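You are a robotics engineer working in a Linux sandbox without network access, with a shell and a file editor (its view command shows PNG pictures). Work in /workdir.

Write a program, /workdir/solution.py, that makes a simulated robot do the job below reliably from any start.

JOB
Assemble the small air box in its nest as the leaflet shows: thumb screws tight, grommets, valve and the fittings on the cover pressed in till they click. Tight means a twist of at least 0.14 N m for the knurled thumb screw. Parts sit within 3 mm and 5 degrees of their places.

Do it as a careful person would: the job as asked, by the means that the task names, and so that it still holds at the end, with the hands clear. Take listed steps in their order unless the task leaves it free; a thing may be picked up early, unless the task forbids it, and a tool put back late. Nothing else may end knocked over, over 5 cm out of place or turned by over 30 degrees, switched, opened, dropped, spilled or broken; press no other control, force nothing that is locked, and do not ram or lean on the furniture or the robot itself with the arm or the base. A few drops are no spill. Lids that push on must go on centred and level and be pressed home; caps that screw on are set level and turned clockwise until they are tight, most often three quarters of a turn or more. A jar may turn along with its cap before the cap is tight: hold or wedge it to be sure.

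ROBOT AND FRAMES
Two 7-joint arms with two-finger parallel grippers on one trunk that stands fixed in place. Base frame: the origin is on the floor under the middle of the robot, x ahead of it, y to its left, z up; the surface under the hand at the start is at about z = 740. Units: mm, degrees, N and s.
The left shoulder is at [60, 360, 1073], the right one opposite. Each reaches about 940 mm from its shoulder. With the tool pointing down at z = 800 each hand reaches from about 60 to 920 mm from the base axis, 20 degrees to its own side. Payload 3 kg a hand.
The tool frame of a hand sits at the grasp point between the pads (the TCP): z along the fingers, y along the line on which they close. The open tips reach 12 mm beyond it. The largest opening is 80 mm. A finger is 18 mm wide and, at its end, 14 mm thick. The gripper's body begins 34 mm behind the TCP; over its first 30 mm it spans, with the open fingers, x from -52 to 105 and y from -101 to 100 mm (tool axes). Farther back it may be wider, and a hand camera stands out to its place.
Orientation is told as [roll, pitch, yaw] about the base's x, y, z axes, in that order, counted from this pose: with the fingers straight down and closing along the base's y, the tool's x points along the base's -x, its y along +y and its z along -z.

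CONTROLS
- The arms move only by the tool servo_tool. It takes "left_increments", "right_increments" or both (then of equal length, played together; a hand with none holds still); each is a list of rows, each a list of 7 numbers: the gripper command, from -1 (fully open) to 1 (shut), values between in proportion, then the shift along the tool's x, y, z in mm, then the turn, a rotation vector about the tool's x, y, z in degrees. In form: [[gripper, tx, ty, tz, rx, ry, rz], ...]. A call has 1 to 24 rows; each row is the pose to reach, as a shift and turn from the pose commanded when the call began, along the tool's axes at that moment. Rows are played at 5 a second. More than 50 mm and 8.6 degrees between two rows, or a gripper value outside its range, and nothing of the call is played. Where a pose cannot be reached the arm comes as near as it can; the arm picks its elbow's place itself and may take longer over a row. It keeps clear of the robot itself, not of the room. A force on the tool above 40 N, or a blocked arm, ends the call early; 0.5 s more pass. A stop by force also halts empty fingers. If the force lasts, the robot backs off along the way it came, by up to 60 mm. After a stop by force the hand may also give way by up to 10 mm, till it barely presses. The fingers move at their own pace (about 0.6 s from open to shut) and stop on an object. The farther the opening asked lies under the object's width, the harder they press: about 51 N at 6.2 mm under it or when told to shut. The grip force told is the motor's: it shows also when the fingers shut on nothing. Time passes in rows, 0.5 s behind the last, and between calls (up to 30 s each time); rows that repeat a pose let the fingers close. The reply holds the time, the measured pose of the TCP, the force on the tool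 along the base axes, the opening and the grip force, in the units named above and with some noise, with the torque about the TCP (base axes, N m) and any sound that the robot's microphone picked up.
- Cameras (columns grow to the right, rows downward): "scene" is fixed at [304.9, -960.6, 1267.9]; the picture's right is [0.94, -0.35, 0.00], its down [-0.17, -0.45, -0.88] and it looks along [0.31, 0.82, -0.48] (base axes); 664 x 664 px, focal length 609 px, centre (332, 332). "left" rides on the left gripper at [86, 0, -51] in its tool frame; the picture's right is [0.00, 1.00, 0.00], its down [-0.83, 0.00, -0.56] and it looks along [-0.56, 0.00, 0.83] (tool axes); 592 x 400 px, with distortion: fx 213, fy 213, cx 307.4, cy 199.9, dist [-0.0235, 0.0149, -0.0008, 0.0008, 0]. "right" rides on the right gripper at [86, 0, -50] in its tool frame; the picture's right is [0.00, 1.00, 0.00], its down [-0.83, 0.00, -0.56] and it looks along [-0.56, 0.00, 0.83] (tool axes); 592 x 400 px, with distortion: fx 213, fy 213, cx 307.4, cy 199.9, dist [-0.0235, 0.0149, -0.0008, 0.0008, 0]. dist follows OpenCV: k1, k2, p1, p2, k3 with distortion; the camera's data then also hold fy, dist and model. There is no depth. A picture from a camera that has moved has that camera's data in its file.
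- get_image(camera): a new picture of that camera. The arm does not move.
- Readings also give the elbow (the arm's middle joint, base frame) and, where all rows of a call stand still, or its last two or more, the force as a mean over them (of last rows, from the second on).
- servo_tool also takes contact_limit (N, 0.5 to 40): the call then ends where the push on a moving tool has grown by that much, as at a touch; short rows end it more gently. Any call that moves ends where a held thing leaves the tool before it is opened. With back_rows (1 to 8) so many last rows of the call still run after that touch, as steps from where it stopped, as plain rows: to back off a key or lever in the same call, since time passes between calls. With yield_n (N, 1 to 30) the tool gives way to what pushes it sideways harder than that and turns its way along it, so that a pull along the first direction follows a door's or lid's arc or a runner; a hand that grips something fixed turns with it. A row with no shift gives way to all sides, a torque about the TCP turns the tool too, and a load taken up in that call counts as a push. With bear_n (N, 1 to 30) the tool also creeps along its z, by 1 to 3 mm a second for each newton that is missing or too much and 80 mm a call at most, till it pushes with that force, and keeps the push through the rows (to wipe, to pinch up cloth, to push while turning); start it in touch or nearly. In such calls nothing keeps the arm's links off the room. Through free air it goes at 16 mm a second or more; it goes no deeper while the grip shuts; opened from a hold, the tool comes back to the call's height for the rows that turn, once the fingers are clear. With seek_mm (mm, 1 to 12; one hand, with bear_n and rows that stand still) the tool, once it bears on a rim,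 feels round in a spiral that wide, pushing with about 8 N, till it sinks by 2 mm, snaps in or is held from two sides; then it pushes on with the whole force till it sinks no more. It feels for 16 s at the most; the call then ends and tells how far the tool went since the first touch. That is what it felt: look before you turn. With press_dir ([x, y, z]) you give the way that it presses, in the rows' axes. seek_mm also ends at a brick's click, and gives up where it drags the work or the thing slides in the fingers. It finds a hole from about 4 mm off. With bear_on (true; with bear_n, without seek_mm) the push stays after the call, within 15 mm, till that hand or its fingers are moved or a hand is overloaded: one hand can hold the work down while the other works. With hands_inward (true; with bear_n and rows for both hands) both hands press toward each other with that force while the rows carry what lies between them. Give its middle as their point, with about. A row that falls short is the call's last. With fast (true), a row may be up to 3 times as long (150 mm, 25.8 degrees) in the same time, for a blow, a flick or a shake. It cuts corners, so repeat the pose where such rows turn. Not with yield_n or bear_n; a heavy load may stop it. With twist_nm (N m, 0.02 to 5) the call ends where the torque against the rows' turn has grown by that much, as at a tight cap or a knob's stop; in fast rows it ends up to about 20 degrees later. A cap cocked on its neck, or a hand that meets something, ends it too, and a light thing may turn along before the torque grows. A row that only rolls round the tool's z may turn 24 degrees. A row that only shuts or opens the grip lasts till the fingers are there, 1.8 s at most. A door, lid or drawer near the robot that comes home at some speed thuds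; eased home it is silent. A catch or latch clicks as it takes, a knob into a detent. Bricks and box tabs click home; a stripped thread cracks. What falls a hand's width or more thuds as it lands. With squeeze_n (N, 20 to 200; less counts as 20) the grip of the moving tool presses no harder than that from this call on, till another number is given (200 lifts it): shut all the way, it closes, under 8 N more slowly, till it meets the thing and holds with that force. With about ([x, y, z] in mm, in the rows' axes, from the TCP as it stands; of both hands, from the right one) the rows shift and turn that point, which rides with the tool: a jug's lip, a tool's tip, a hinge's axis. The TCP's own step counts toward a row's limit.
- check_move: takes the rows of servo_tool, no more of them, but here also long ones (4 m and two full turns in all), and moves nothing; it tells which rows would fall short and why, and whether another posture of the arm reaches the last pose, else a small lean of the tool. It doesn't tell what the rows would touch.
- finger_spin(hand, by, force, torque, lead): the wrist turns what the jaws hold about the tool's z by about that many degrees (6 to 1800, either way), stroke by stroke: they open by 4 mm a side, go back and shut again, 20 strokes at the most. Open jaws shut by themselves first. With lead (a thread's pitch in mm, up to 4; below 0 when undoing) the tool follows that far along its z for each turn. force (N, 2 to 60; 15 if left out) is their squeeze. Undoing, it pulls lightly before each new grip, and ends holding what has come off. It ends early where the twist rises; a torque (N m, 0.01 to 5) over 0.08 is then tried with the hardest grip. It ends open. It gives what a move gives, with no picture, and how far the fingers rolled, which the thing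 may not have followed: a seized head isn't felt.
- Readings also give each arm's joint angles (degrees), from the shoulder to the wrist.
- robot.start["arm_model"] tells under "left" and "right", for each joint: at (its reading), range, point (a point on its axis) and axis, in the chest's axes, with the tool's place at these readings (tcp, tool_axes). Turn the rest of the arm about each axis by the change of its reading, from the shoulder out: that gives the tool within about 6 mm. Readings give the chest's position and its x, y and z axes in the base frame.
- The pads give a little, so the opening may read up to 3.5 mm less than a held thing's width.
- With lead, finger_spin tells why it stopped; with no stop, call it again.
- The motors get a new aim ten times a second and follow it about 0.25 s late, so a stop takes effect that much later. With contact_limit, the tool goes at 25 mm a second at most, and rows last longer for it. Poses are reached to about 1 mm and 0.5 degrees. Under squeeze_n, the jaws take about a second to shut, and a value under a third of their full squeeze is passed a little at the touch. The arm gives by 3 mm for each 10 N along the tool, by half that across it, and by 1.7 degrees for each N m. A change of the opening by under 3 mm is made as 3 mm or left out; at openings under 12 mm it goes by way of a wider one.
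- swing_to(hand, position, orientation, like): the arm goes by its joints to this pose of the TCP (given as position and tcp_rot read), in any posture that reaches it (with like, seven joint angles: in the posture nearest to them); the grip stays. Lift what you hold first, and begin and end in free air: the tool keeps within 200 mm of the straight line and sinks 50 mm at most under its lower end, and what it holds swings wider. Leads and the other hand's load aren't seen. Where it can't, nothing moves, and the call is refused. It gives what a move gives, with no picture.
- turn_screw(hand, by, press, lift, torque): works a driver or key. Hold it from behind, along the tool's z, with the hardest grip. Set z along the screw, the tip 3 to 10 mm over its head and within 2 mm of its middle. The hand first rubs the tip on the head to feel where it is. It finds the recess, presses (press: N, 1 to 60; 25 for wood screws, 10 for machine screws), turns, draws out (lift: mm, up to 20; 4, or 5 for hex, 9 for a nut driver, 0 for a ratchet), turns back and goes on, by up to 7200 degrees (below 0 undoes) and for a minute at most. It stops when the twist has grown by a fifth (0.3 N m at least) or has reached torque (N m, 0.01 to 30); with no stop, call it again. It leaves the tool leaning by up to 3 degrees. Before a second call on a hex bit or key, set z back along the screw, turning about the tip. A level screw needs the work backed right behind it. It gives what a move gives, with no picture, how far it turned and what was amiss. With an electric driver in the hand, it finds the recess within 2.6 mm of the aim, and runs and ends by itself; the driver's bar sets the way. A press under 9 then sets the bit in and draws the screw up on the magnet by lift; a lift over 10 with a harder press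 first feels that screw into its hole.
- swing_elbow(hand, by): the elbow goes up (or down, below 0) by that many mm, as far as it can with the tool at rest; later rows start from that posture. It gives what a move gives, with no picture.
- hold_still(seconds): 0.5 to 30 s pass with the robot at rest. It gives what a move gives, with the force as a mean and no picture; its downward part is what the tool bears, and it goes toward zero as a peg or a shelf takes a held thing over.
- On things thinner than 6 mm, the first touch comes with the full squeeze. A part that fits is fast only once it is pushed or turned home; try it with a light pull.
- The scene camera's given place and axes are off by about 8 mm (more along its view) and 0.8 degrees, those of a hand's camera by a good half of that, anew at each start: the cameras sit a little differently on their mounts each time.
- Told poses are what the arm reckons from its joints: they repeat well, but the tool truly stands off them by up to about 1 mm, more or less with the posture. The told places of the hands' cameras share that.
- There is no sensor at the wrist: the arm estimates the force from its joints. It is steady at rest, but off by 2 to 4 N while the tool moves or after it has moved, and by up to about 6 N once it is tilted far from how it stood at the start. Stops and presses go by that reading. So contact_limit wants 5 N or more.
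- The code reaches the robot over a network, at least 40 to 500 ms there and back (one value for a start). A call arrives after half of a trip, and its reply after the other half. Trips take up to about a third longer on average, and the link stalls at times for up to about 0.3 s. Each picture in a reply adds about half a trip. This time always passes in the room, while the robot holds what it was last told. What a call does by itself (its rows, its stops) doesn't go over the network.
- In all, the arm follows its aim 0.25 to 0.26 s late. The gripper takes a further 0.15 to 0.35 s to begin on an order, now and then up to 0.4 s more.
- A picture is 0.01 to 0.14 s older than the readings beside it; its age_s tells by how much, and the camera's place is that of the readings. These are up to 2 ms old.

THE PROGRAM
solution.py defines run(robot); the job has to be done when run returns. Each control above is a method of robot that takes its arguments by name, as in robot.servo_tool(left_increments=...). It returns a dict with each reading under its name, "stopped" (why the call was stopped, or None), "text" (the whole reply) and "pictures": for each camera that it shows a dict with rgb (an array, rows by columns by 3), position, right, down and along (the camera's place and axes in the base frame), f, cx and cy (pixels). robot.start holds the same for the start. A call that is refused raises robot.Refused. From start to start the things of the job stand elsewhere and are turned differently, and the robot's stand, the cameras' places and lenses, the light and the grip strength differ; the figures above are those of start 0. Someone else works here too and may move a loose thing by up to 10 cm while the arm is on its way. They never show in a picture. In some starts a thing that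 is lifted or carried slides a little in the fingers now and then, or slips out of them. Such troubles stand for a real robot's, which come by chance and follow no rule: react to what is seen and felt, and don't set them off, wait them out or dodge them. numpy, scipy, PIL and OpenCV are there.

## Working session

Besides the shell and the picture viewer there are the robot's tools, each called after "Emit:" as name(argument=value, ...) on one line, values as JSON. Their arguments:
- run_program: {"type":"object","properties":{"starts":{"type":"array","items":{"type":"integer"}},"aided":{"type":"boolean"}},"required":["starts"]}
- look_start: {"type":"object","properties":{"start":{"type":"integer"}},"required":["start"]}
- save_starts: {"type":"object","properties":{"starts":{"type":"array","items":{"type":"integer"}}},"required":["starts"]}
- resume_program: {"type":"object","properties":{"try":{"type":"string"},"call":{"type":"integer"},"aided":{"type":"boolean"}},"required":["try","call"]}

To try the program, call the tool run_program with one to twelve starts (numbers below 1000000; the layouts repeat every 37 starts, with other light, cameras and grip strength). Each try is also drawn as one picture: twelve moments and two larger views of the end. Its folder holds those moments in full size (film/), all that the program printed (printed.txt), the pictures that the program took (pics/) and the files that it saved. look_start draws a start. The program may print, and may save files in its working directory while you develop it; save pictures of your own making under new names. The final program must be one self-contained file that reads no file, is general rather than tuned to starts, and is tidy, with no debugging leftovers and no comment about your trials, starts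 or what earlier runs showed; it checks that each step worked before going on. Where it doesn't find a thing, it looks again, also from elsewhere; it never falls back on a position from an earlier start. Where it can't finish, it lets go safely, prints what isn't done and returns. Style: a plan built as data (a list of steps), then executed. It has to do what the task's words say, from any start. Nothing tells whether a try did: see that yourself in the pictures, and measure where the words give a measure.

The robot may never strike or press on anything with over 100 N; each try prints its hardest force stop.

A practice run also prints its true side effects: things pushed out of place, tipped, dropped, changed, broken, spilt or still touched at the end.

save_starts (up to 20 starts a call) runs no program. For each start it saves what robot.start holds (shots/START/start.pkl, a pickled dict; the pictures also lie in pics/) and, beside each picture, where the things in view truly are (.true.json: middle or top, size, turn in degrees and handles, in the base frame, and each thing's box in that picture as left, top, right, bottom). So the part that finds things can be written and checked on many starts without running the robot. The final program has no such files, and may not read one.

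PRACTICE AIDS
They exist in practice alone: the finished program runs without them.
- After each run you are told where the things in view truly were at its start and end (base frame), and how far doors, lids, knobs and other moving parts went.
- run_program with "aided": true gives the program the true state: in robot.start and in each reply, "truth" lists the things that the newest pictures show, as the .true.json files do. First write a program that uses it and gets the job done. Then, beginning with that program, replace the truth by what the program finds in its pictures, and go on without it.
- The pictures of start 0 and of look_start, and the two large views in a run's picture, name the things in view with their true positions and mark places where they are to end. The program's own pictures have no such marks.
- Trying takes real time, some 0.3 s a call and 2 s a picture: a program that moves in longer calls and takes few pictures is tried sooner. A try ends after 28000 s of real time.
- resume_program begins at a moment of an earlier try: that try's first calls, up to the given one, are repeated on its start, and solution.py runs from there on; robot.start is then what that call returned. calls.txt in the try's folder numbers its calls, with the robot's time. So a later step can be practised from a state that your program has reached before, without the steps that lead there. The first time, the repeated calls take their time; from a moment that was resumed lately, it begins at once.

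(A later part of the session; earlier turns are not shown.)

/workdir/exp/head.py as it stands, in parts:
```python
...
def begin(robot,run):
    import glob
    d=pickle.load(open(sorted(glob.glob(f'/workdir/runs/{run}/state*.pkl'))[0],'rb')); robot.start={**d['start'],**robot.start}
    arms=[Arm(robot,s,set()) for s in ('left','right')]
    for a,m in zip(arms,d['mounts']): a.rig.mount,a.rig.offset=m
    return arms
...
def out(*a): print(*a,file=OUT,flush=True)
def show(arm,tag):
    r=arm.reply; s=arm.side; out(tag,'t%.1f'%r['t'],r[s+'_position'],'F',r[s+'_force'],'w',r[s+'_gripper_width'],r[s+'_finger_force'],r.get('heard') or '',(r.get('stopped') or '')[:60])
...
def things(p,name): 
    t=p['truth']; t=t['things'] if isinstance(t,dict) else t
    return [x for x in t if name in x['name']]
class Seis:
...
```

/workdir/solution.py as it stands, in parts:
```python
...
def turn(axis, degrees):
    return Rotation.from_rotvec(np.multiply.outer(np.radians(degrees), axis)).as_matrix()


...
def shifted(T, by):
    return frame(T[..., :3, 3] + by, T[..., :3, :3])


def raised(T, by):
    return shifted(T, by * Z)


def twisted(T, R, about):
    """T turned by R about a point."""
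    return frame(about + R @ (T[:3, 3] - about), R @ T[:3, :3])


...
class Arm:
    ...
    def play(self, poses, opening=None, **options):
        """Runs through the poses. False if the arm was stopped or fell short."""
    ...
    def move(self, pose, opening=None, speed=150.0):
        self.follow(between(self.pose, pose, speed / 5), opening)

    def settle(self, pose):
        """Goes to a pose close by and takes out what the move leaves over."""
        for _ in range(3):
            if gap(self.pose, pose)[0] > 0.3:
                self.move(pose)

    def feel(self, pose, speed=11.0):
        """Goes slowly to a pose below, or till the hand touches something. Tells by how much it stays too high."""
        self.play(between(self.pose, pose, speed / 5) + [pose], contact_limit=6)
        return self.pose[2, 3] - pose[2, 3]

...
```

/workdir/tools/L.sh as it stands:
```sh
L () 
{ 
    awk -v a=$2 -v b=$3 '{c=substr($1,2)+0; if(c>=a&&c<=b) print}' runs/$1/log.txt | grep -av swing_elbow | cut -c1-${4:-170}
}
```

```bash
cd /workdir && . tools/L.sh; for r in 117 122 124 119; do echo == $r; grep -an "STEP 1[3-6] " runs/042_start$r/log.txt | head -8; done; L 042_start122 480 545 160; sed -n 630,650p runs/042_start123/calls.txt | cut -c1-260
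```

```text
== 117
214:[511 736s] STEP 13 fit_part baffle try 1 cpu 57
238:[565 811s] STEP 14 fit_part valve try 1 cpu 59
257:[605 878s] STEP 15 press valve try 1 cpu 60
262:[611 886s] STEP 16 fit_part grid try 1 cpu 61
== 122
170:[425 701s] STEP 13 fit_part baffle try 1 cpu 50
194:[477 777s] STEP 14 fit_part valve try 1 cpu 53
215:[520 851s] STEP 15 press valve try 1 cpu 54
221:[526 860s] STEP 16 fit_part grid try 1 cpu 54
472:[1085 1747s] STEP 15 press valve try 2 cpu 93
702:[1605 2843s] STEP 15 press valve try 3 cpu 122
== 124
188:[460 679s] STEP 13 fit_part baffle try 1 cpu 43
265:[659 998s] STEP 14 fit_part valve try 1 cpu 59
286:[705 1088s] STEP 15 press valve try 1 cpu 60
291:[711 1097s] STEP 16 fit_part grid try 1 cpu 60
== 119
169:[414 793s] STEP 13 fit_part baffle try 1 cpu 42
189:[459 879s] STEP 14 fit_part valve try 1 cpu 45
212:[513 1006s] STEP 14 fit_part valve try 2 cpu 54
221:[537 1069s] STEP 14 fit_part valve try 3 cpu 59
231:[561 1130s] STEP 14 fit_part valve try 4 cpu 64
238:[580 1181s] STEP 14 fit_part valve try 5 cpu 69
244:[599 1229s] STEP 14 fit_part valve try 6 cpu 74
253:[622 1286s] STEP 14 fit_part valve try 7 cpu 78
[490 806s]   measured valve[789.4 212.1 749. ] t0 s0.72 local [-212.3  179.9    9. ] moved 0.6 0 (was s0.53)
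[490 806s]   way L w16/30 u7y-135-u8y-45 t0 (0.6/1.9)
[497 817s]     feel -0.2 z761.6 xy[0.1 0.1] 
[499 819s]     grip True w14.5/15.5 gf16.1
[501 821s]     load [-0.4 -0.  -1.2] [ 0.3 -2.5  0. ] s0.42 w14.5 gf16.4
[501 821s]   insert
[504 827s]     load [-0.1 -0.1  0.4] [ 0.1 -2.2  0. ] s0.46 w14.9 gf17.2
[504 827s]     sighted housing [-0.3  0.4  0. ] 0.0 s0.58 n1
[508 831s]     load [-0.2 -0.   0.1] [ 0.2 -0.3  0. ] s0.47 w14.9 gf17.5
[508 831s]     sighted housing [-0.1  0.5  0.3] 0.0 s0.57 n1
[512 836s]     feel 0.4 z783.7 xy[0.4 0.2] 
[516 842s]     feel 6.9 z779.4 xy[ 0.2 -0.2] touch
[517 842s]      heard snap
[517 842s]      stopped: stopped in row 3 (left hand): it sank and bears again, or is held from two sides; the commanded pose is now the measured one
[517 848s]     bear(20, 3){'seek_mm': 3} d[ 0.   0.2 -6.6] z772.8 F[ 0.6  0.9 -0.5]
[519 850s]   released at [-56.2 -22.4  12.1] tilt 0.8
[520 851s] STEP 15 press valve try 1 cpu 54
[520 851s]   upright left d0y-60
[523 857s]     feel 5.1 z783.1 xy[ 1.1 -0.6] touch
[524 857s]      stopped: stopped in row 3 (left hand): the force on the tool passed its limit at 40 N (the readings are from after the stop); the commanded pose
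[524 858s]     bear(30, 8) d[ 0.7  0.6 -0.5] z782.6 F[ 0.4  0.2 -1.6]
[526 859s]      heard pop
[526 860s] STEP 16 fit_part grid try 1 cpu 54
[533 873s]   measured grid[825.1 353.1 743.8] t0 s0.52 local [-353.2  215.7    3.8] moved 0.9 0 (was s0.51)
[533 873s]   way L w11/25 u0y-25-u0y-90 t0 (0.3/0.3)
[536 880s]     sighted housing [ 0.4 -0.1  0.3] 0.3 s0.72 n1
[544 893s]     feel 0.7 z754.5 xy[-0.   0.4] 
630 1020.8 s servo_tool
631 1022.6 s servo_tool
632 1023.6 s servo_tool
633 1025.2 s servo_tool
634 1025.4 s get_image
635 1027.2 s servo_tool
636 1028.4 s swing_elbow
637 1031.0 s servo_tool
638 1031.3 s get_image
639 1032.8 s servo_tool
640 1034.0 s servo_tool
641 1035.1 s servo_tool
642 1037.1 s servo_tool
643 1038.3 s servo_tool
644 1039.5 s servo_tool
645 1040.7 s servo_tool
646 1042.8 s servo_tool
647 1048.1 s servo_tool
648 1049.5 s servo_tool
649 1050.9 s servo_tool
650 1052.5 s servo_tool
```

```bash
cd /workdir && cat src/[1-8]*.py exp/head.py > solution.py && cat >> solution.py <<'EOF'

def run(robot):
    L,R=begin(robot,'042_start123'); L.asked=0.76*15.5
    S=Seis(robot); top=L.pose; out(top[:3,3],dict((k,v) for k,v in things(S.p,'housing')[0].items()))
    for n in ('valve','grommet','bush'): out(n,[(x['centre'],x.get('tilt')) for x in things(S.p,n)])
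    # slow steps, aligned as believed
    for z in np.arange(783.5,777.9,-0.75):
        L.play([raised(top,z-top[2,3])]*2,contact_limit=6); show(L,f'z{z}'); out('      ',S())
        if L.trouble: break
    L.move(top); show(L,'up'); out('      ',S())
    for tag,d,r in [('same',(0,0),(0,0))]*2+[('x+',(1,0),(0,0)),('x-',(-1,0),(0,0)),('y+',(0,1),(0,0)),('y-',(0,-1),(0,0)),('rx+',(0,0),(3,0)),('rx-',(0,0),(-3,0)),('ry+',(0,0),(0,3)),('ry-',(0,0),(0,-3))]:
        T=shifted(top,(*d,0)); p=top[:3,3]-22*Z
        T=twisted(T,turn(top[:3,0],r[0])@turn(top[:3,1],r[1]),p)
        L.move(T); L.settle(T); L.feel(raised(T,-10)); show(L,tag); out('      ',np.round(L.torque,2),S())
        L.move(T); show(L,'  up'); out('      ',S())
EOF
```

```text
(no output)
```

Emit:
resume_program(try="042_start123", call=642, aided=true)

```text
start 123: the program crashed; ended at 1038 s after 1 calls; force stops 2, the hardest at 41 N; side effects: ab drain is still touched; picture: runs/043_start123/film.png
truly, at the start (base frame, mm): water baffle middle [658.0, -430.0, 751.0], turned 113.0 degrees; support grid middle [769.0, 461.0, 744.0], turned 173.0 degrees; small filter element middle [510.0, 433.0, 758.0], turned 119.0 degrees; small air box cover middle [474.0, -189.0, 769.0], turned 92.0 degrees; brass bush middle [669.0, 201.0, 752.0], turned -94.0 degrees; brass bush middle [672.0, 21.0, 755.0], turned -2.0 degrees; brass bush middle [773.0, -56.0, 752.0], turned 48.0 degrees; flow straightener middle [820.0, -175.0, 753.0], turned 21.0 degrees; mounting grommet middle [475.0, 270.0, 749.0], turned -52.0 degrees; mounting grommet middle [680.0, 362.0, 749.0], turned -70.0 degrees; mounting grommet middle [730.0, -238.0, 762.0], turned -76.0 degrees; knurled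 thumb screw middle [745.0, 261.0, 748.0], turned 21.0 degrees; knurled thumb screw middle [746.0, 307.0, 748.0], turned -140.0 degrees; knurled thumb screw middle [805.0, -240.0, 748.0], turned -22.0 degrees; knurled thumb screw middle [744.0, -159.0, 764.0], turned -163.0 degrees; drain valve middle [669.0, 286.0, 749.0], turned -118.0 degrees
truly, at the end (base frame, mm): water baffle middle [559.0, 118.0, 762.0], turned -90.0 degrees; support grid middle [769.0, 461.0, 744.0], turned 173.0 degrees; small filter element middle [510.0, 433.0, 758.0], turned 119.0 degrees; small air box cover middle [474.0, -189.0, 769.0], turned 92.0 degrees; brass bush middle [525.0, -18.0, 771.0], turned 175.0 degrees; brass bush middle [525.0, 218.0, 771.0], turned -63.0 degrees; brass bush middle [593.0, -18.0, 771.0], turned 167.0 degrees; flow straightener middle [820.0, -175.0, 753.0], turned 21.0 degrees; mounting grommet middle [526.0, -18.0, 766.0], turned -114.0 degrees; mounting grommet middle [525.0, 218.0, 766.0], turned -135.0 degrees; mounting grommet middle [594.0, -18.0, 766.0], turned 112.0 degrees; knurled thumb screw middle [745.0, 261.0, 748.0], turned 21.0 degrees; knurled thumb screw middle [746.0, 307.0, 748.0], turned -140.0 degrees; knurled thumb screw middle [805.0, -240.0, 748.0], turned -22.0 degrees; knurled thumb screw middle [744.0, -159.0, 764.0], turned -163.0 degrees; drain valve middle [537.0, 156.0, 773.0], turned -88.0 degrees
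Traceback (most recent call last):
  File "solution.py", line 2109, in run
    S=Seis(robot); top=L.pose; out(top[:3,3],dict((k,v) for k,v in things(S.p,'housing')[0].items()))
                                                                   ~~~~~~~~~~~~~~~~~~~~~^^^
IndexError: list index out of range
```

```bash
cd /workdir; cat runs/043*/out.txt | cut -c1-200
```

```text
(no output)
```

```bash
cd /workdir && sed -i "s/out(top\[:3,3\],dict((k,v) for k,v in things(S.p,'housing')\[0\].items()))/out(top[:3,3],[x['name'] for x in things(S.p,'')])/" solution.py
```

```text
(no output)
```

Emit:
resume_program(try="042_start123", call=642, aided=true)

```text
start 123: the program crashed; ended at 1096 s after 60 calls; force stops 0; side effects: none; picture: runs/044_start123/film.png
truly, at the start (base frame, mm): water baffle middle [658.0, -430.0, 751.0], turned 113.0 degrees; support grid middle [769.0, 461.0, 744.0], turned 173.0 degrees; small filter element middle [510.0, 433.0, 758.0], turned 119.0 degrees; small air box cover middle [474.0, -189.0, 769.0], turned 92.0 degrees; brass bush middle [669.0, 201.0, 752.0], turned -94.0 degrees; brass bush middle [672.0, 21.0, 755.0], turned -2.0 degrees; brass bush middle [773.0, -56.0, 752.0], turned 48.0 degrees; flow straightener middle [820.0, -175.0, 753.0], turned 21.0 degrees; mounting grommet middle [475.0, 270.0, 749.0], turned -52.0 degrees; mounting grommet middle [680.0, 362.0, 749.0], turned -70.0 degrees; mounting grommet middle [730.0, -238.0, 762.0], turned -76.0 degrees; knurled thumb screw middle [745.0, 261.0, 748.0], turned 21.0 degrees; knurled thumb screw middle [746.0, 307.0, 748.0], turned -140.0 degrees; knurled thumb screw middle [805.0, -240.0, 748.0], turned -22.0 degrees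; knurled thumb screw middle [744.0, -159.0, 764.0], turned -163.0 degrees; drain valve middle [669.0, 286.0, 749.0], turned -118.0 degrees
truly, at the end (base frame, mm): water baffle middle [560.0, 119.0, 762.0], turned -90.0 degrees; support grid middle [769.0, 461.0, 744.0], turned 173.0 degrees; small filter element middle [510.0, 433.0, 758.0], turned 119.0 degrees; small air box cover middle [474.0, -189.0, 769.0], turned 92.0 degrees; brass bush middle [526.0, -18.0, 771.0], turned -74.0 degrees; brass bush middle [458.0, 196.0, 746.0], turned -42.0 degrees; brass bush middle [552.0, -69.0, 746.0], turned -50.0 degrees; flow straightener middle [820.0, -175.0, 753.0], turned 21.0 degrees; mounting grommet middle [526.0, -18.0, 766.0], turned -115.0 degrees; mounting grommet middle [526.0, 218.0, 766.0], turned -135.0 degrees; mounting grommet middle [594.0, -18.0, 766.0], turned 112.0 degrees; knurled thumb screw middle [745.0, 261.0, 748.0], turned 21.0 degrees; knurled thumb screw middle [746.0, 307.0, 748.0], turned -140.0 degrees; knurled thumb screw middle [805.0, -240.0, 748.0], turned -22.0 degrees; knurled thumb screw middle [744.0, -159.0, 764.0], turned -163.0 degrees; drain valve middle [540.0, 175.0, 759.0], turned -79.0 degrees
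Traceback (most recent call last):
  File "solution.py", line 2119, in run
    L.move(T); L.settle(T); L.feel(raised(T,-10)); show(L,tag); out('      ',np.round(L.torque,2),S())
               ~~~~~~~~^^^
  File "solution.py", line 818, in settle
    self.move(pose)
    ~~~~~~~~~^^^^^^
  File "solution.py", line 812, in move
    self.follow(between(self.pose, pose, speed / 5), opening)
    ~~~~~~~~~~~^^^^^^^^^^^^^^^^^^^^^^^^^^^^^^^^^^^^^^^^^^^^^^
  File "solution.py", line 809, in follow
    raise Setback(f"the {self.side} arm stopped: {self.trouble}")
<run_path>.Setback: the left arm stopped: stopped in row 2 (left hand): the held thing left the tool; the commanded pose is now the measured one
```

```bash
cd /workdir; cat runs/044*/out.txt | cut -c1-200
```

```text
[541.8 150.9 784.6] ['water baffle', 'support grid', 'small filter element', 'small air box cover', 'brass bush', 'brass bush', 'brass bush', 'flow straightener', 'mounting grommet', 'mounting grommet
valve [([537.0, 156.0, 773.0], 4)]
grommet [([526.0, -18.0, 766.0], 0), ([525.0, 218.0, 766.0], 0), ([594.0, -18.0, 766.0], 0)]
bush [([525.0, -18.0, 771.0], 0), ([525.0, 218.0, 771.0], 0), ([593.0, -18.0, 771.0], 0)]
z783.5 t1038.7 [542.0, 150.6, 783.4] F [0.3, -0.9, 0.9] w 14.7 21.1  
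       [0 0 0] sc  co  ho 
z782.75 t1040.3 [541.7, 150.5, 782.7] F [-0.6, 0.4, 1.4] w 14.7 20.9  
       [0 0 0] sc  co  ho 
z782.0 t1041.9 [541.3, 151.7, 781.7] F [-0.9, -0.6, 1.4] w 14.7 20.9  
       [0 0 0] sc  co  ho 
z781.25 t1043.5 [541.9, 150.7, 781.6] F [-0.9, -0.6, 1.5] w 14.7 20.9  
       [0 0 0] sc  co  ho 
z780.5 t1045.1 [542.3, 150.5, 780.8] F [1.0, 0.0, 3.5] w 14.7 21.0  
       [0 0 0] sc  co  ho 
z779.75 t1046.7 [542.3, 150.5, 780.0] F [0.7, 2.0, 4.8] w 14.7 20.9  
       [0 0 0] sc  co  ho 
z779.0 t1048.2 [542.3, 150.6, 779.8] F [2.5, 0.5, 5.1] w 14.7 20.9  
       [0 0 0] sc  co  ho 
z778.25 t1049.9 [542.5, 150.6, 779.2] F [1.9, 0.5, 7.5] w 14.7 20.8  
       [0 0 0] sc  co  ho 
up t1051.5 [539.5, 150.5, 781.1] F [-1.5, 0.1, 0.1] w 14.7 20.8  
       [0 0 0] sc  co  ho 
same t1058.5 [542.2, 150.7, 779.4] F [-1.3, 1.2, 2.1] w 14.7 20.6  stopped in row 6 (left hand): the force on the tool changed 
       [-0.1 -0.1  0.1] [0 1 0] sc  co  ho 
  up t1060.1 [542.1, 150.5, 784.0] F [-0.9, -0.4, -0.1] w 14.7 21.4  
       [0 0 0] sc  co  ho 
same t1065.9 [542.0, 150.4, 779.3] F [-0.5, 0.5, 1.0] w 14.7 21.1  stopped in row 5 (left hand): the force on the tool changed 
       [ 0.  -0.1  0.1] [0 1 0] sc  co  ho 
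  up t1067.5 [541.7, 150.4, 784.2] F [-2.3, -1.1, -0.6] w 14.7 20.9  
       [0 0 0] sc  co  ho 
x+ t1074.4 [543.6, 150.5, 779.1] F [-1.6, -0.2, 3.1] w 14.7 20.6  stopped in row 6 (left hand): the force on the tool changed 
       [ 0.  -0.1  0.1] [8 -1 57] sc  co  ho 
  up t1076.0 [542.4, 151.0, 784.4] F [-0.4, 1.1, 0.3] w 14.7 20.8  
       [0 -1 0] sc  co  ho 
x- t1083.0 [541.8, 150.7, 778.9] F [-0.2, -0.9, 3.0] w 14.7 21.0  stopped in row 6 (left hand): the force on the tool changed 
       [ 0.1 -0.   0.1] [104 -1 -1] sc  co  ho 
  up t1084.6 [541.4, 150.8, 784.0] F [-1.1, 0.9, 0.0] w 14.7 20.7  
       [0 -1 -1] sc  co  ho 
y+ t1091.7 [541.7, 151.5, 778.9] F [-0.5, 2.2, 2.2] w 14.7 20.8  stopped in row 5 (left hand): the force on the tool changed 
       [-0.1  0.   0.1] [1 -1 -1] sc  co  ho 
  up t1093.4 [541.8, 151.2, 784.5] F [-1.2, 1.2, 0.0] w 14.7 21.5  
       [0 -1 -1] sc  co  ho 
```

```bash
cd /workdir && for r in 033 034 035 036 037 038 039 040; do echo == $r; cat runs/${r}_*/out.txt 2>/dev/null | cut -c1-150 | head -42; done | head -230
```

```text
== 033
== 034
== 035
     elem[612,101,802]t0 cove[610,101,851]t1 bush[644,-18,771]t0 bush[576,-18,771]t0 grom[576,-18,766]t0 grom[644,-18,766]t0 hous[611,100,775]t0
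{'name': 'small filter element', 'centre': [612.0, 101.0, 802.0], 'size': [186.0, 126.0, 36.0], 'yaw': -90.0, 'tilt': 0, 'foot_top_z': [784.0, 820.0]}
['small filter element', 'small air box cover', 'brass bush', 'brass bush', 'flow straightener', 'mounting grommet', 'mounting grommet', 'knurled thum
0 feel t1197.6 [610.1, 55.3, 856.7] F [0.4, 0.9, 1.0] w 45.7 39.7  stopped in row 8 (left hand): the force on the tool changed 
     elem[611,101,802]t0 cove[610,101,832]t0 bush[644,-18,771]t0 bush[576,-18,771]t0 grom[576,-18,766]t0 grom[644,-18,766]t0 hous[611,100,775]t0
1 feel t1203.2 [609.6, 55.2, 858.8] F [-0.5, -0.9, 1.4] w 45.7 39.9  stopped in row 7 (left hand): the force on the tool changed 
     elem[611,101,802]t0 cove[610,101,835]t2 bush[644,-18,771]t0 bush[576,-18,771]t0 grom[576,-18,766]t0 grom[644,-18,766]t0 hous[611,100,775]t0
2 feel t1209.1 [610.1, 54.8, 856.4] F [0.4, -0.8, 1.3] w 45.7 41.3  stopped in row 8 (left hand): the force on the tool changed 
     elem[611,101,802]t0 cove[610,101,832]t0 bush[644,-18,771]t0 bush[576,-18,771]t0 grom[576,-18,766]t0 grom[644,-18,766]t0 hous[611,100,775]t0
3 feel t1215.1 [610.6, 54.4, 856.5] F [0.6, 0.1, 0.9] w 45.7 40.0  stopped in row 8 (left hand): the force on the tool changed 
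     elem[611,101,802]t0 cove[610,100,832]t0 bush[644,-18,771]t0 bush[576,-18,771]t0 grom[576,-18,766]t0 grom[644,-18,766]t0 hous[611,100,775]t0
4 feel t1221.2 [610.5, 53.9, 856.3] F [-0.4, -0.1, 1.5] w 45.7 39.8  stopped in row 8 (left hand): the force on the tool changed 
     elem[611,101,802]t0 cove[610,100,832]t0 bush[644,-18,771]t0 bush[576,-18,771]t0 grom[576,-18,766]t0 grom[644,-18,766]t0 hous[611,100,775]t0
5 feel t1227.3 [611.6, 55.2, 855.8] F [0.3, 0.0, -0.2] w 45.7 39.6  stopped in row 8 (left hand): the force on the tool changed 
     elem[610,101,802]t0 cove[610,101,833]t0 bush[644,-18,771]t0 bush[575,-18,771]t0 grom[576,-18,766]t0 grom[644,-18,766]t0 hous[610,100,775]t0
6 feel t1233.2 [610.0, 55.6, 854.5] F [1.3, 0.2, 1.5] w 45.7 40.5  
     elem[610,101,802]t0 cove[609,102,832]t0 bush[644,-18,771]t0 bush[575,-18,771]t0 grom[576,-18,766]t0 grom[644,-18,766]t0 hous[610,100,775]t0
7 feel t1239.1 [609.8, 55.1, 854.2] F [1.5, -0.9, 3.6] w 45.7 39.6  
     elem[610,101,802]t0 cove[609,101,832]t0 bush[644,-18,771]t0 bush[575,-18,771]t0 grom[576,-18,766]t0 grom[644,-18,766]t0 hous[610,100,775]t0
8 feel t1244.7 [610.0, 54.9, 854.5] F [0.1, -0.3, 2.0] w 45.7 39.8  
     elem[609,101,802]t0 cove[609,101,832]t0 bush[644,-18,771]t0 bush[575,-18,771]t0 grom[575,-18,766]t0 grom[643,-18,766]t0 hous[610,100,775]t0
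9 feel t1250.5 [609.9, 54.8, 854.3] F [0.6, -1.0, 1.3] w 45.7 39.7  
     elem[609,101,802]t0 cove[609,101,832]t0 bush[644,-18,771]t0 bush[575,-18,771]t0 grom[575,-18,766]t0 grom[643,-18,766]t0 hous[610,100,775]t0
10 feel t1256.5 [611.0, 54.6, 854.5] F [0.4, 0.9, 1.5] w 45.7 40.1  
     elem[609,101,802]t0 cove[609,100,832]t0 bush[644,-18,771]t0 bush[575,-18,771]t0 grom[575,-18,766]t0 grom[643,-18,766]t0 hous[610,100,775]t0
11 feel t1262.4 [610.1, 55.4, 854.6] F [0.6, 0.2, 1.0] w 45.7 39.5  
     elem[609,101,802]t0 cove[609,101,832]t0 bush[644,-18,771]t0 bush[575,-18,771]t0 grom[575,-18,766]t0 grom[643,-18,766]t0 hous[610,100,775]t0
12 feel t1268.1 [611.2, 55.4, 854.5] F [0.5, 0.7, 1.4] w 45.7 40.0  
     elem[609,101,802]t0 cove[610,101,832]t0 bush[644,-18,771]t0 bush[575,-18,771]t0 grom[575,-18,766]t0 grom[643,-18,766]t0 hous[610,100,775]t0
13 feel t1273.9 [610.7, 54.8, 854.5] F [0.2, -1.3, 0.2] w 45.7 40.3  
     elem[610,101,802]t0 cove[610,101,832]t0 bush[644,-18,771]t0 bush[575,-18,771]t0 grom[575,-18,766]t0 grom[643,-18,766]t0 hous[610,100,775]t0
14 feel t1279.8 [609.6, 55.5, 854.6] F [0.6, -0.2, 0.7] w 45.7 39.8  
     elem[609,101,802]t0 cove[609,102,832]t0 bush[644,-18,771]t0 bush[575,-18,771]t0 grom[575,-18,766]t0 grom[643,-18,766]t0 hous[610,100,775]t0
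15 feel t1285.6 [611.1, 54.3, 854.4] F [1.7, 0.4, 0.3] w 45.7 40.0  
     elem[609,101,802]t0 cove[610,100,832]t0 bush[644,-18,771]t0 bush[575,-18,771]t0 grom[575,-18,766]t0 grom[643,-18,766]t0 hous[610,100,775]t0
16 feel t1291.6 [610.4, 55.4, 854.6] F [0.0, -0.9, 0.9] w 45.7 40.0  
     elem[609,101,802]t0 cove[609,101,832]t0 bush[644,-18,771]t0 bush[575,-18,771]t0 grom[575,-18,766]t0 grom[643,-18,766]t0 hous[610,100,775]t0
17 feel t1297.3 [610.8, 55.6, 854.5] F [0.5, -0.6, -0.7] w 45.7 39.8  
     elem[609,101,802]t0 cove[609,101,832]t0 bush[644,-18,771]t0 bush[575,-18,771]t0 grom[575,-18,766]t0 grom[643,-18,766]t0 hous[610,100,775]t0
18 feel t1303.2 [609.5, 55.4, 854.4] F [0.8, -0.2, 1.0] w 45.7 39.8  
     elem[609,101,802]t0 cove[608,101,832]t0 bush[644,-18,771]t0 bush[575,-18,771]t0 grom[575,-18,766]t0 grom[643,-18,766]t0 hous[610,100,775]t0
19 feel t1309.1 [610.3, 54.3, 854.4] F [0.2, -0.9, 1.7] w 45.7 40.1  
== 036
4 down t1196.4 [610.6, 54.6, 856.7] F [-0.5, 0.1, 5.6] w 45.7 39.7  
     elem[611,101,802]t0 cove[610,100,832]t0 bush[644,-18,771]t0 bush[576,-18,771]t0 grom[576,-18,766]t0 grom[644,-18,766]t0 hous[611,100,775]t0
4 down t1199.9 [610.5, 54.3, 856.4] F [-0.6, 0.0, 4.2] w 45.7 40.3  
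     elem[611,101,802]t0 cove[610,100,832]t0 bush[644,-18,771]t0 bush[576,-18,771]t0 grom[576,-18,766]t0 grom[644,-18,766]t0 hous[611,100,775]t0
4 down t1203.4 [611.0, 54.6, 856.4] F [-0.4, 0.7, 5.7] w 45.7 40.0  
     elem[611,101,802]t0 cove[611,100,832]t0 bush[644,-18,771]t0 bush[576,-18,771]t0 grom[576,-18,766]t0 grom[644,-18,766]t0 hous[611,100,775]t0
8 down t1206.5 [610.8, 54.5, 856.3] F [1.2, 0.1, 4.5] w 45.7 39.6  
     elem[610,101,802]t0 cove[611,101,832]t0 bush[644,-18,771]t0 bush[576,-18,771]t0 grom[576,-18,766]t0 grom[644,-18,766]t0 hous[611,100,775]t0
8 down t1209.6 [610.3, 54.7, 856.3] F [0.7, -1.6, 4.3] w 45.7 39.9  
     elem[610,101,802]t0 cove[610,101,832]t0 bush[644,-18,771]t0 bush[576,-18,771]t0 grom[576,-18,766]t0 grom[644,-18,766]t0 hous[611,100,775]t0
8 down t1212.7 [609.5, 54.4, 856.2] F [0.3, 0.0, 2.7] w 45.7 39.6  
     elem[610,101,802]t0 cove[610,100,832]t0 bush[644,-18,771]t0 bush[576,-18,771]t0 grom[576,-18,766]t0 grom[644,-18,766]t0 hous[611,100,775]t0
14 down t1215.6 [610.7, 54.9, 855.8] F [1.3, -0.7, 3.3] w 45.7 40.1  
     elem[610,101,802]t0 cove[610,101,832]t0 bush[644,-18,771]t0 bush[576,-18,771]t0 grom[576,-18,766]t0 grom[644,-18,766]t0 hous[611,100,775]t0
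14 down t1218.5 [610.2, 55.6, 854.1] F [1.4, -1.2, -0.6] w 46.1 40.7  
     elem[610,101,802]t0 cove[610,101,835]t2 bush[608,263,750]t94 bush[645,-18,771]t0 bush[577,-18,771]t0 grom[612,268,750]t90 grom[576,-18,766]t0 gro
14 down t1221.4 [610.7, 54.5, 854.1] F [0.4, 0.1, 0.7] w 46.1 39.6  
     elem[610,101,802]t0 cove[611,100,835]t1 bush[608,263,750]t94 bush[645,-18,771]t0 bush[577,-18,771]t0 grom[612,268,750]t90 grom[576,-18,766]t0 gro
shake 2 [1. 0. 0.] t1227.5 [609.7, 55.3, 855.2] F [0.1, 0.5, -0.4] w 46.1 40.1  
     elem[609,101,802]t0 cove[610,101,836]t1 bush[608,263,750]t94 bush[645,-18,771]t0 bush[577,-18,771]t0 grom[612,268,750]t90 grom[576,-18,766]t0 gro
shake 2 [0. 1. 0.] t1233.5 [610.0, 54.6, 854.8] F [1.2, -1.0, -0.4] w 46.1 40.5  
     elem[610,100,802]t0 cove[610,101,836]t1 bush[608,263,750]t94 bush[645,-18,771]t0 bush[576,-18,771]t0 grom[612,268,750]t90 grom[576,-18,766]t0 gro
shake 3 [1. 0. 0.] t1239.6 [610.8, 55.4, 855.4] F [-0.1, -0.8, 0.6] w 46.1 40.0  
     elem[609,101,802]t0 cove[611,101,837]t1 bush[608,263,750]t94 bush[644,-18,771]t0 bush[576,-18,771]t0 grom[612,268,750]t90 grom[575,-18,766]t0 gro
shake 3 [0. 1. 0.] t1245.7 [610.6, 55.2, 855.1] F [0.8, 0.6, 0.6] w 46.1 39.2  
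     elem[610,100,802]t0 cove[611,101,836]t1 bush[608,263,750]t94 bush[644,-18,771]t0 bush[576,-18,771]t0 grom[612,268,750]t90 grom[575,-18,766]t0 gro
shake 4 [1. 0. 0.] t1251.8 [610.1, 54.8, 854.6] F [0.4, -0.7, -0.1] w 46.1 39.7  
     elem[609,101,802]t0 cove[610,101,836]t1 bush[608,263,750]t94 bush[644,-18,771]t0 bush[576,-18,771]t0 grom[612,268,750]t90 grom[575,-18,766]t0 gro
shake 4 [0. 1. 0.] t1257.9 [610.3, 55.0, 854.8] F [0.7, -0.9, -0.7] w 46.1 40.0  
     elem[610,100,802]t0 cove[610,101,835]t1 bush[608,263,750]t94 bush[644,-18,771]t0 bush[576,-18,771]t0 grom[612,268,750]t90 grom[575,-18,766]t0 gro
shake 5 [1. 0. 0.] t1263.9 [609.8, 55.2, 855.3] F [0.1, -0.6, -0.5] w 46.1 39.6  
     elem[608,101,802]t0 cove[609,101,836]t2 bush[608,263,750]t94 bush[644,-18,771]t0 bush[576,-18,771]t0 grom[612,268,750]t90 grom[575,-18,766]t0 gro
shake 5 [0. 1. 0.] t1270.0 [610.5, 54.9, 854.5] F [1.6, -1.0, -0.7] w 46.1 39.9  
     elem[609,100,802]t0 cove[610,101,835]t2 bush[608,263,750]t94 bush[644,-19,771]t0 bush[576,-19,771]t0 grom[612,268,750]t90 grom[575,-18,766]t0 gro
shake 6 [1. 0. 0.] t1276.1 [609.4, 54.9, 855.1] F [0.7, -0.5, -0.6] w 46.1 39.9  
     elem[609,101,802]t0 cove[609,101,836]t1 bush[608,263,750]t94 bush[644,-18,771]t0 bush[575,-18,771]t0 grom[612,268,750]t90 grom[575,-18,766]t0 gro
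shake 6 [0. 1. 0.] t1282.1 [610.3, 55.0, 854.6] F [0.7, -0.8, -0.3] w 46.1 39.7  
     elem[611,100,802]t0 cove[611,101,835]t0 bush[608,263,750]t94 bush[644,-19,771]t0 bush[575,-19,771]t0 grom[612,268,750]t90 grom[575,-18,766]t0 gro
== 037
    start co610,-50,832t0y-90 bu644,-169,771t0y0 bu576,-168,771t0y-10 bu576,67,771t0y97 gr576,-168,766t0y37 gr576,68,766t0y-157 gr644,-169,766t0y-22 s
['stopped', 'text', 'taken', 'truth', 'pictures'] taken
feel 852 t1796.4 [689.6, -123.7, 852.1] F [-4.4, 1.9, 2.7] w 20.7 40.9  
     co610,-50,832t0y-90 bu644,-169,771t0y0 bu576,-168,771t0y-10 bu576,67,771t0y97 gr576,-169,766t0y37 gr576,67,766t0y-157 gr644,-169,766t0y-22 sc688,
feel 850 t1798.5 [690.0, -124.6, 849.8] F [-3.6, 1.2, 1.9] w 20.7 41.1  
     co611,-51,832t0y-90 bu644,-169,771t0y0 bu576,-168,771t0y-10 bu576,67,771t0y97 gr576,-169,766t0y37 gr576,67,766t0y-157 gr644,-169,766t0y-22 sc688,
feel 849 t1800.2 [689.5, -123.8, 848.9] F [-4.4, 1.1, 1.1] w 20.7 40.4  
     co611,-51,832t0y-90 bu644,-169,771t0y0 bu576,-168,771t0y-10 bu576,67,771t0y97 gr576,-169,766t0y37 gr576,67,766t0y-157 gr644,-169,766t0y-22 sc688,
feel 848 t1802.1 [689.7, -123.7, 847.9] F [-5.3, 1.8, 2.1] w 20.7 41.8  
     co611,-51,832t0y-90 bu644,-169,771t0y0 bu576,-168,771t0y-10 bu576,67,771t0y97 gr576,-169,766t0y37 gr576,67,766t0y-157 gr644,-169,766t0y-22 sc688,
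feel 847 t1804.1 [690.5, -123.7, 846.4] F [-5.4, 1.2, 2.3] w 20.7 40.7  
     co611,-51,832t0y-90 bu644,-169,771t0y0 bu576,-168,771t0y-10 bu576,67,771t0y97 gr576,-169,766t0y37 gr576,67,766t0y-157 gr644,-169,766t0y-22 sc688,
feel 846 t1806.0 [689.5, -124.0, 846.4] F [-4.6, 0.8, 1.5] w 20.7 40.9  
     co611,-51,832t0y-90 bu644,-169,771t0y0 bu576,-168,771t0y-10 bu576,67,771t0y97 gr576,-169,766t0y37 gr576,67,766t0y-157 gr644,-169,766t0y-22 sc687,
feel 845 t1807.7 [689.5, -124.2, 844.8] F [-4.6, 0.8, 1.5] w 20.7 41.3  
     co611,-51,832t0y-90 bu644,-169,771t0y0 bu576,-168,771t0y-10 bu576,67,771t0y97 gr576,-169,766t0y37 gr576,67,766t0y-157 gr644,-169,766t0y-22 sc687,
feel 844.5 t1809.5 [690.3, -123.7, 844.5] F [-4.3, 1.4, 2.5] w 20.7 40.6  
     co611,-51,832t0y-90 bu644,-169,771t0y0 bu576,-168,771t0y-10 bu576,67,771t0y97 gr576,-169,766t0y37 gr576,67,766t0y-157 gr644,-169,766t0y-22 sc688,
still t1813.0 [690.3, -123.7, 844.6] F [-4.4, 1.3, 2.5] w 20.7 41.2  
     co611,-51,832t0y-90 bu644,-169,771t0y0 bu576,-168,771t0y-10 bu576,67,771t0y97 gr576,-169,766t0y37 gr576,67,766t0y-157 gr644,-169,766t0y-22 sc688,
open t1814.8 [690.4, -123.7, 844.6] F [-4.4, 1.4, 3.0] w 34.8 0.0  
     co611,-51,832t0y-90 bu644,-169,771t0y0 bu577,-169,771t0y-11 bu576,67,771t0y97 gr576,-169,766t0y37 gr576,67,766t0y-157 gr644,-169,766t0y-22 sc687,
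still t1818.2 [690.4, -123.7, 844.6] F [-4.4, 1.1, 2.9] w 34.8 0.0  
     co611,-51,832t0y-90 bu644,-169,771t0y0 bu577,-169,771t0y-11 bu576,67,771t0y97 gr576,-169,766t0y37 gr576,67,766t0y-157 gr644,-169,766t0y-22 sc687,
== 038
feel t1796.3 [689.4, -124.2, 844.7] F [-5.2, 2.3, 3.1] w 20.7 40.9  
still t1798.2 [689.4, -124.3, 844.8] F [-4.9, 2.2, 3.3] w 20.7 40.8  
     co611,-51,832t0y-90 bu644,-169,771t0y0 bu576,-168,771t0y-10 bu576,67,771t0y97 gr576,-169,766t0y37 gr576,67,766t0y-157 gr644,-169,766t0y-22 sc687,
open t1800.2 [689.4, -124.3, 844.8] F [-4.9, 2.2, 3.7] w 34.8 0.1  
still t1802.1 [689.4, -124.3, 844.8] F [-5.1, 2.1, 3.6] w 34.8 0.2  
     co611,-51,832t0y-90 bu644,-169,771t0y0 bu576,-168,771t0y-10 bu576,67,771t0y97 gr576,-169,766t0y37 gr576,67,766t0y-157 gr644,-169,766t0y-22 sc687,
head t1817.8 [686.0, -120.2, 846.0] F [-0.3, 1.9, 0.0] w 31.7 0.0  
unspin t1860.1 [685.6, -118.8, 848.0] F [-0.7, 0.9, 0.8] w 33.8 0.1  
-400.0
     co610,-51,832t0y-90 bu644,-169,771t0y0 bu576,-168,771t0y-10 bu576,67,771t0y97 gr576,-168,766t0y37 gr576,68,766t0y-157 gr644,-168,766t0y-22 sc687,
lift t1863.7 [685.3, -119.0, 856.4] F [-0.6, 2.5, -0.9] w 20.5 41.0  
     co610,-51,832t0y-90 bu644,-169,771t0y0 bu576,-168,771t0y-10 bu576,67,771t0y97 gr576,-168,766t0y37 gr576,68,766t0y-157 gr644,-168,766t0y-22 sc687,
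== feel h3 [ 0.2 -0.3  0. ] t1869.6 [685.1, -119.1, 851.5] F [-0.6, 1.4, 0.6] w 20.3 40.7  
     co610,-51,832t0y-90 bu644,-169,771t0y0 bu576,-168,771t0y-10 bu576,67,771t0y97 gr576,-168,766t0y37 gr576,68,766t0y-157 gr644,-168,766t0y-22 sc687,
open t1873.3 [685.1, -119.1, 851.6] F [-0.7, 1.0, 1.0] w 32.5 0.0  
     co610,-51,832t0y-90 bu644,-169,771t0y0 bu576,-168,771t0y-10 bu576,67,771t0y97 gr576,-168,766t0y37 gr576,68,766t0y-157 gr644,-168,766t0y-22 sc687,
== 039
start t1796.3 [690.7, -123.9, 844.5] F [-5.2, 1.6, 2.1] w 20.7 41.3  
t: 1796.3
left_position: [360.0, 470.2, 1009.8]
left_tcp_rot: [0.1, -0.2, 0.0]
left_force: [-1.1, 0.0, 1.6]
left_ft_torque: [-0.06, -0.12, -0.01]
left_gripper_width: 80.0
left_finger_force: 0.1
left_joint angles: [20.2, -48.4, -41.3, 161.6, -33.7, 62.9, 6.7]
left_elbow: [-104.0, 478.0, 1328.9]
right_position: [690.7, -123.9, 844.5]
right_tcp_rot: [0.6, -64.7, 119.2]
right_force: [-5.2, 1.6, 2.1]
right_ft_torque: [0.05, -0.42, -0.19]
right_gripper_width: 20.7
right_finger_force: 41.3
right_joint angles: [-21.6, 66.9, 42.1, 74.5, 20.5, 76.9, -120.9]
right_elbow: [373.0, -425.0, 1141.0]
right joints allow a turn about the tool's z of: [250.0, -110.0]
chest position: [0.1, 0.1, 1073.2]
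chest axes: [[1.0, 0.0, 0.0], [0.0, 1.0, 0.0], [0.0, 0.0, 1.0]]
     co611,-51,832t0y-90 bu644,-169,771t0y0 bu576,-168,771t0y-10 bu576,67,771t0y97 gr576,-169,766t0y37 gr576,67,766t0y-157 gr644,-169,766t0y-22 sc688,
     co611,-51,832t0y-90 bu644,-169,771t0y0 bu576,-168,771t0y-10 bu576,67,771t0y97 gr576,-169,766t0y37 gr576,67,766t0y-157 gr644,-169,766t0y-22 sc688,
still t1800.2 [690.8, -124.0, 844.6] F [-5.1, 1.7, 2.2] w 20.7 41.8  
     co611,-51,832t0y-90 bu644,-169,771t0y0 bu576,-168,771t0y-10 bu576,67,771t0y97 gr576,-169,766t0y37 gr576,67,766t0y-157 gr644,-169,766t0y-22 sc688,
open t1802.0 [690.8, -124.0, 844.6] F [-5.0, 1.4, 2.7] w 34.8 0.1  
     co610,-50,832t0y-90 bu643,-169,771t4y-23 bu576,-168,772t3y149 bu576,68,771t2y-48 gr575,-168,766t0y36 gr577,68,766t0y-157 gr643,-168,766t0y-22 sc6
still t1804.3 [690.7, -123.9, 844.6] F [-5.2, 1.7, 2.6] w 34.8 0.1  
     co610,-51,832t0y-90 bu644,-169,771t0y-17 bu577,-169,771t0y170 bu579,68,782t20y-42 gr576,-169,766t0y37 gr576,67,766t0y-157 gr644,-169,766t0y-22 sc
== 040
first [0 1 0] sc 687,-121,824t0 co 611,-51,832t0 ho 610,-51,775t0
0 grip [0 0 0 lift [8 -1 1  | off [-0.2  0.1  3.4] [0 -1 0] sc 687,-120,827t1 co 610,-51,832t0 ho 610,-50,775t0 | drop [4 -1 0] sc 687,-121,824t0 co 6
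1 grip [64 -1 65 lift [0 -1 0  | off [-0.7  0.7  3.9] [0 -1 0] sc 687,-119,828t1 co 611,-49,832t0 ho 610,-50,775t0 | drop [0 -1 0] sc 687,-119,824t0 c
2 grip [0 -1 0 lift [0 -1 0  | off [0.7 0.3 3.5] [0 -1 0] sc 688,-119,827t0 co 611,-49,832t0 ho 610,-50,775t0 | drop [0 -1 0] sc 688,-119,824t0 co 611
3 grip [0 -1 0 lift [0 -1 0  | off [1.4 0.  3.4] [0 -1 0] sc 689,-119,827t0 co 611,-49,832t0 ho 610,-50,775t0 | drop [-1 -1 48] sc 688,-121,824t2 co 6
4 grip [-1 -1 0 lift [-1 -1 0  | off [-0.1 -2.2  3.3] [-1 -1 0] sc 688,-123,827t1 co 611,-52,832t0 ho 610,-51,775t0 | drop [-1 -1 36] sc 687,-120,824t
5 grip [-1 -1 0 lift [-1 -1 0  | off [ 0.3 -1.   4.2] [-1 -1 0] sc 687,-120,828t1 co 610,-49,832t0 ho 610,-50,775t0 | drop [-1 -1 0] sc 688,-120,824t0
6 grip [-1 -1 0 lift [-1 -1 0  | off [ 0.  -0.5  3.4] [-1 -1 0] sc 688,-120,827t0 co 610,-49,832t0 ho 610,-50,775t0 | drop [-1 -1 0] sc 688,-120,824t0
7 grip [-1 -1 0 lift [-1 -1 0  | off [-0.9 -1.1  3.8] [-1 -1 0] sc 687,-121,828t0 co 611,-50,832t0 ho 610,-50,775t0 | drop [-1 -1 0] sc 687,-120,824t0
8 grip [-1 -1 0 lift [-1 -1 0  | off [-1.3 -0.3  3.4] [-1 -1 0] sc 686,-120,827t0 co 610,-50,832t0 ho 610,-50,775t0 | drop [-1 -1 0] sc 687,-120,824t0
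9 grip [-1 -1 0 lift [-1 -1 0  | off [ 1.3 -0.3  4.3] [-1 -1 0] sc 688,-120,828t0 co 612,-51,832t0 ho 610,-50,775t0 | drop [-1 -1 2] sc 686,-120,824t0
10 grip [-1 -1 1 lift [-1 -1 0  | off [0.8 0.7 3.7] [-1 -1 0] sc 689,-119,828t1 co 611,-49,832t0 ho 610,-50,775t0 | drop [-1 -1 1] sc 687,-120,824t0 c
11 grip [-1 -1 0 lift [-1 -1 0  | off [ 0.  -0.7  3.9] [-1 -1 0] sc 687,-120,828t0 co 611,-49,832t0 ho 610,-50,775t0 | drop [-1 -1 0] sc 687,-120,824t
12 grip [-1 -1 0 lift [-1 -1 0  | off [ 0.4 -0.9  4.4] [-1 -1 0] sc 687,-121,828t0 co 611,-49,832t0 ho 610,-50,775t0 | drop [-1 -1 0] sc 687,-120,824t
13 grip [-1 -1 1 lift [-1 -1 0  | off [ 1.  -0.3  4. ] [-1 -1 0] sc 689,-120,828t1 co 612,-50,832t0 ho 610,-50,775t0 | drop [-1 -1 1] sc 686,-120,824t
14 grip [-1 -1 0 lift [-1 -1 0  | off [ 0.  -2.5  3.1] [-1 -1 0] sc 687,-122,827t2 co 611,-50,832t0 ho 610,-50,775t0 | drop [-1 -1 52] sc 687,-119,824
15 grip [-1 -1 0 lift [-1 -1 0  | off [ 0.5 -0.3  3.4] [-1 -1 0] sc 688,-119,827t0 co 610,-49,832t0 ho 610,-50,775t0 | drop [-1 -1 0] sc 687,-119,824t
16 grip [-1 -1 0 lift [-1 -1 0  | off [ 1.2 -0.5  3.3] [-1 -1 0] sc 689,-120,827t1 co 611,-49,832t0 ho 610,-50,775t0 | drop [-1 -1 0] sc 686,-120,824t
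17 grip [-1 -1 0 lift [-1 -1 0  | off [-1.  -0.3  3.5] [-1 -1 0] sc 686,-120,827t1 co 610,-49,832t0 ho 610,-50,775t0 | drop [-1 -1 0] sc 686,-120,824t
18 grip [-1 -1 0 lift [-1 -1 0  | off [-1.1  1.8  3.6] [-1 -1 0] sc 686,-117,828t1 co 610,-48,832t0 ho 610,-50,775t0 | drop [-1 -1 0] sc 687,-120,824t
19 grip [-1 -1 0 lift [-1 -1 0  | off [-1.5  0.4  2.6] [-1 -1 0] sc 686,-119,827t1 co 609,-49,832t0 ho 610,-50,775t0 | drop [-1 -1 5] sc 691,-122,824t
20 grip [-1 -1 0 lift [-1 -1 0  | off [-0.5  0.   3.1] [-1 -1 0] sc 689,-122,827t9 co 610,-51,832t0 ho 610,-50,775t0 | drop [-1 -1 0] sc 687,-120,824t
21 grip [-1 -1 0 lift [-1 -1 1  | off [-0.4  0.6  3.7] [-1 -1 0] sc 687,-119,828t0 co 610,-50,832t0 ho 610,-50,775t0 | drop [-1 -1 0] sc 687,-120,824t
22 grip [-1 -1 1 lift [-1 -1 0  | off [-0.9 -0.8  2.8] [-1 -1 0] sc 687,-121,827t1 co 609,-51,832t0 ho 610,-50,775t0 | drop [-1 -1 1] sc 687,-120,824t
23 grip [-1 -1 0 lift [-1 -1 0  | off [-0.8 -1.1  2.9] [-1 -1 0] sc 687,-121,827t1 co 609,-51,832t0 ho 610,-50,775t0 | drop [-1 -1 0] sc 687,-120,824t
24 grip [-1 -1 0 lift [-1 -1 0  | off [-1.6 -1.5  3.4] [-1 -1 0] sc 686,-121,827t0 co 609,-51,832t0 ho 610,-50,775t0 | drop [-1 -1 1] sc 687,-120,824t
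25 grip [-1 -1 0 lift [-1 -1 0  | off [-0.3  0.   3.5] [-1 -1 0] sc 687,-120,827t0 co 610,-50,832t0 ho 610,-50,775t0 | drop [-1 -1 0] sc 687,-120,824t
26 grip [-1 -1 0 lift [-1 -1 0  | off [0.1 0.  3.3] [-1 -1 0] sc 688,-120,827t1 co 610,-50,832t0 ho 610,-50,775t0 | drop [-1 -1 0] sc 688,-120,824t0 c
27 grip [-1 -1 0 lift [-1 -1 0  | off [ 1.1 -0.4  3.8] [-1 -1 0] sc 688,-120,828t0 co 610,-50,832t0 ho 610,-50,775t0 | drop [-1 -1 0] sc 687,-120,824t
28 grip [-1 -1 0 lift [-1 -1 0  | off [-1.1 -0.9  3.9] [-1 -1 0] sc 687,-121,828t0 co 611,-51,832t0 ho 610,-50,775t0 | drop [-1 -1 11] sc 688,-120,824
29 grip [-1 -1 0 lift [-1 -1 0  | off [-1.4 -0.8  4.3] [-1 -1 0] sc 686,-121,828t0 co 610,-51,832t0 ho 610,-50,775t0 | drop [-1 -1 0] sc 687,-121,824t
```

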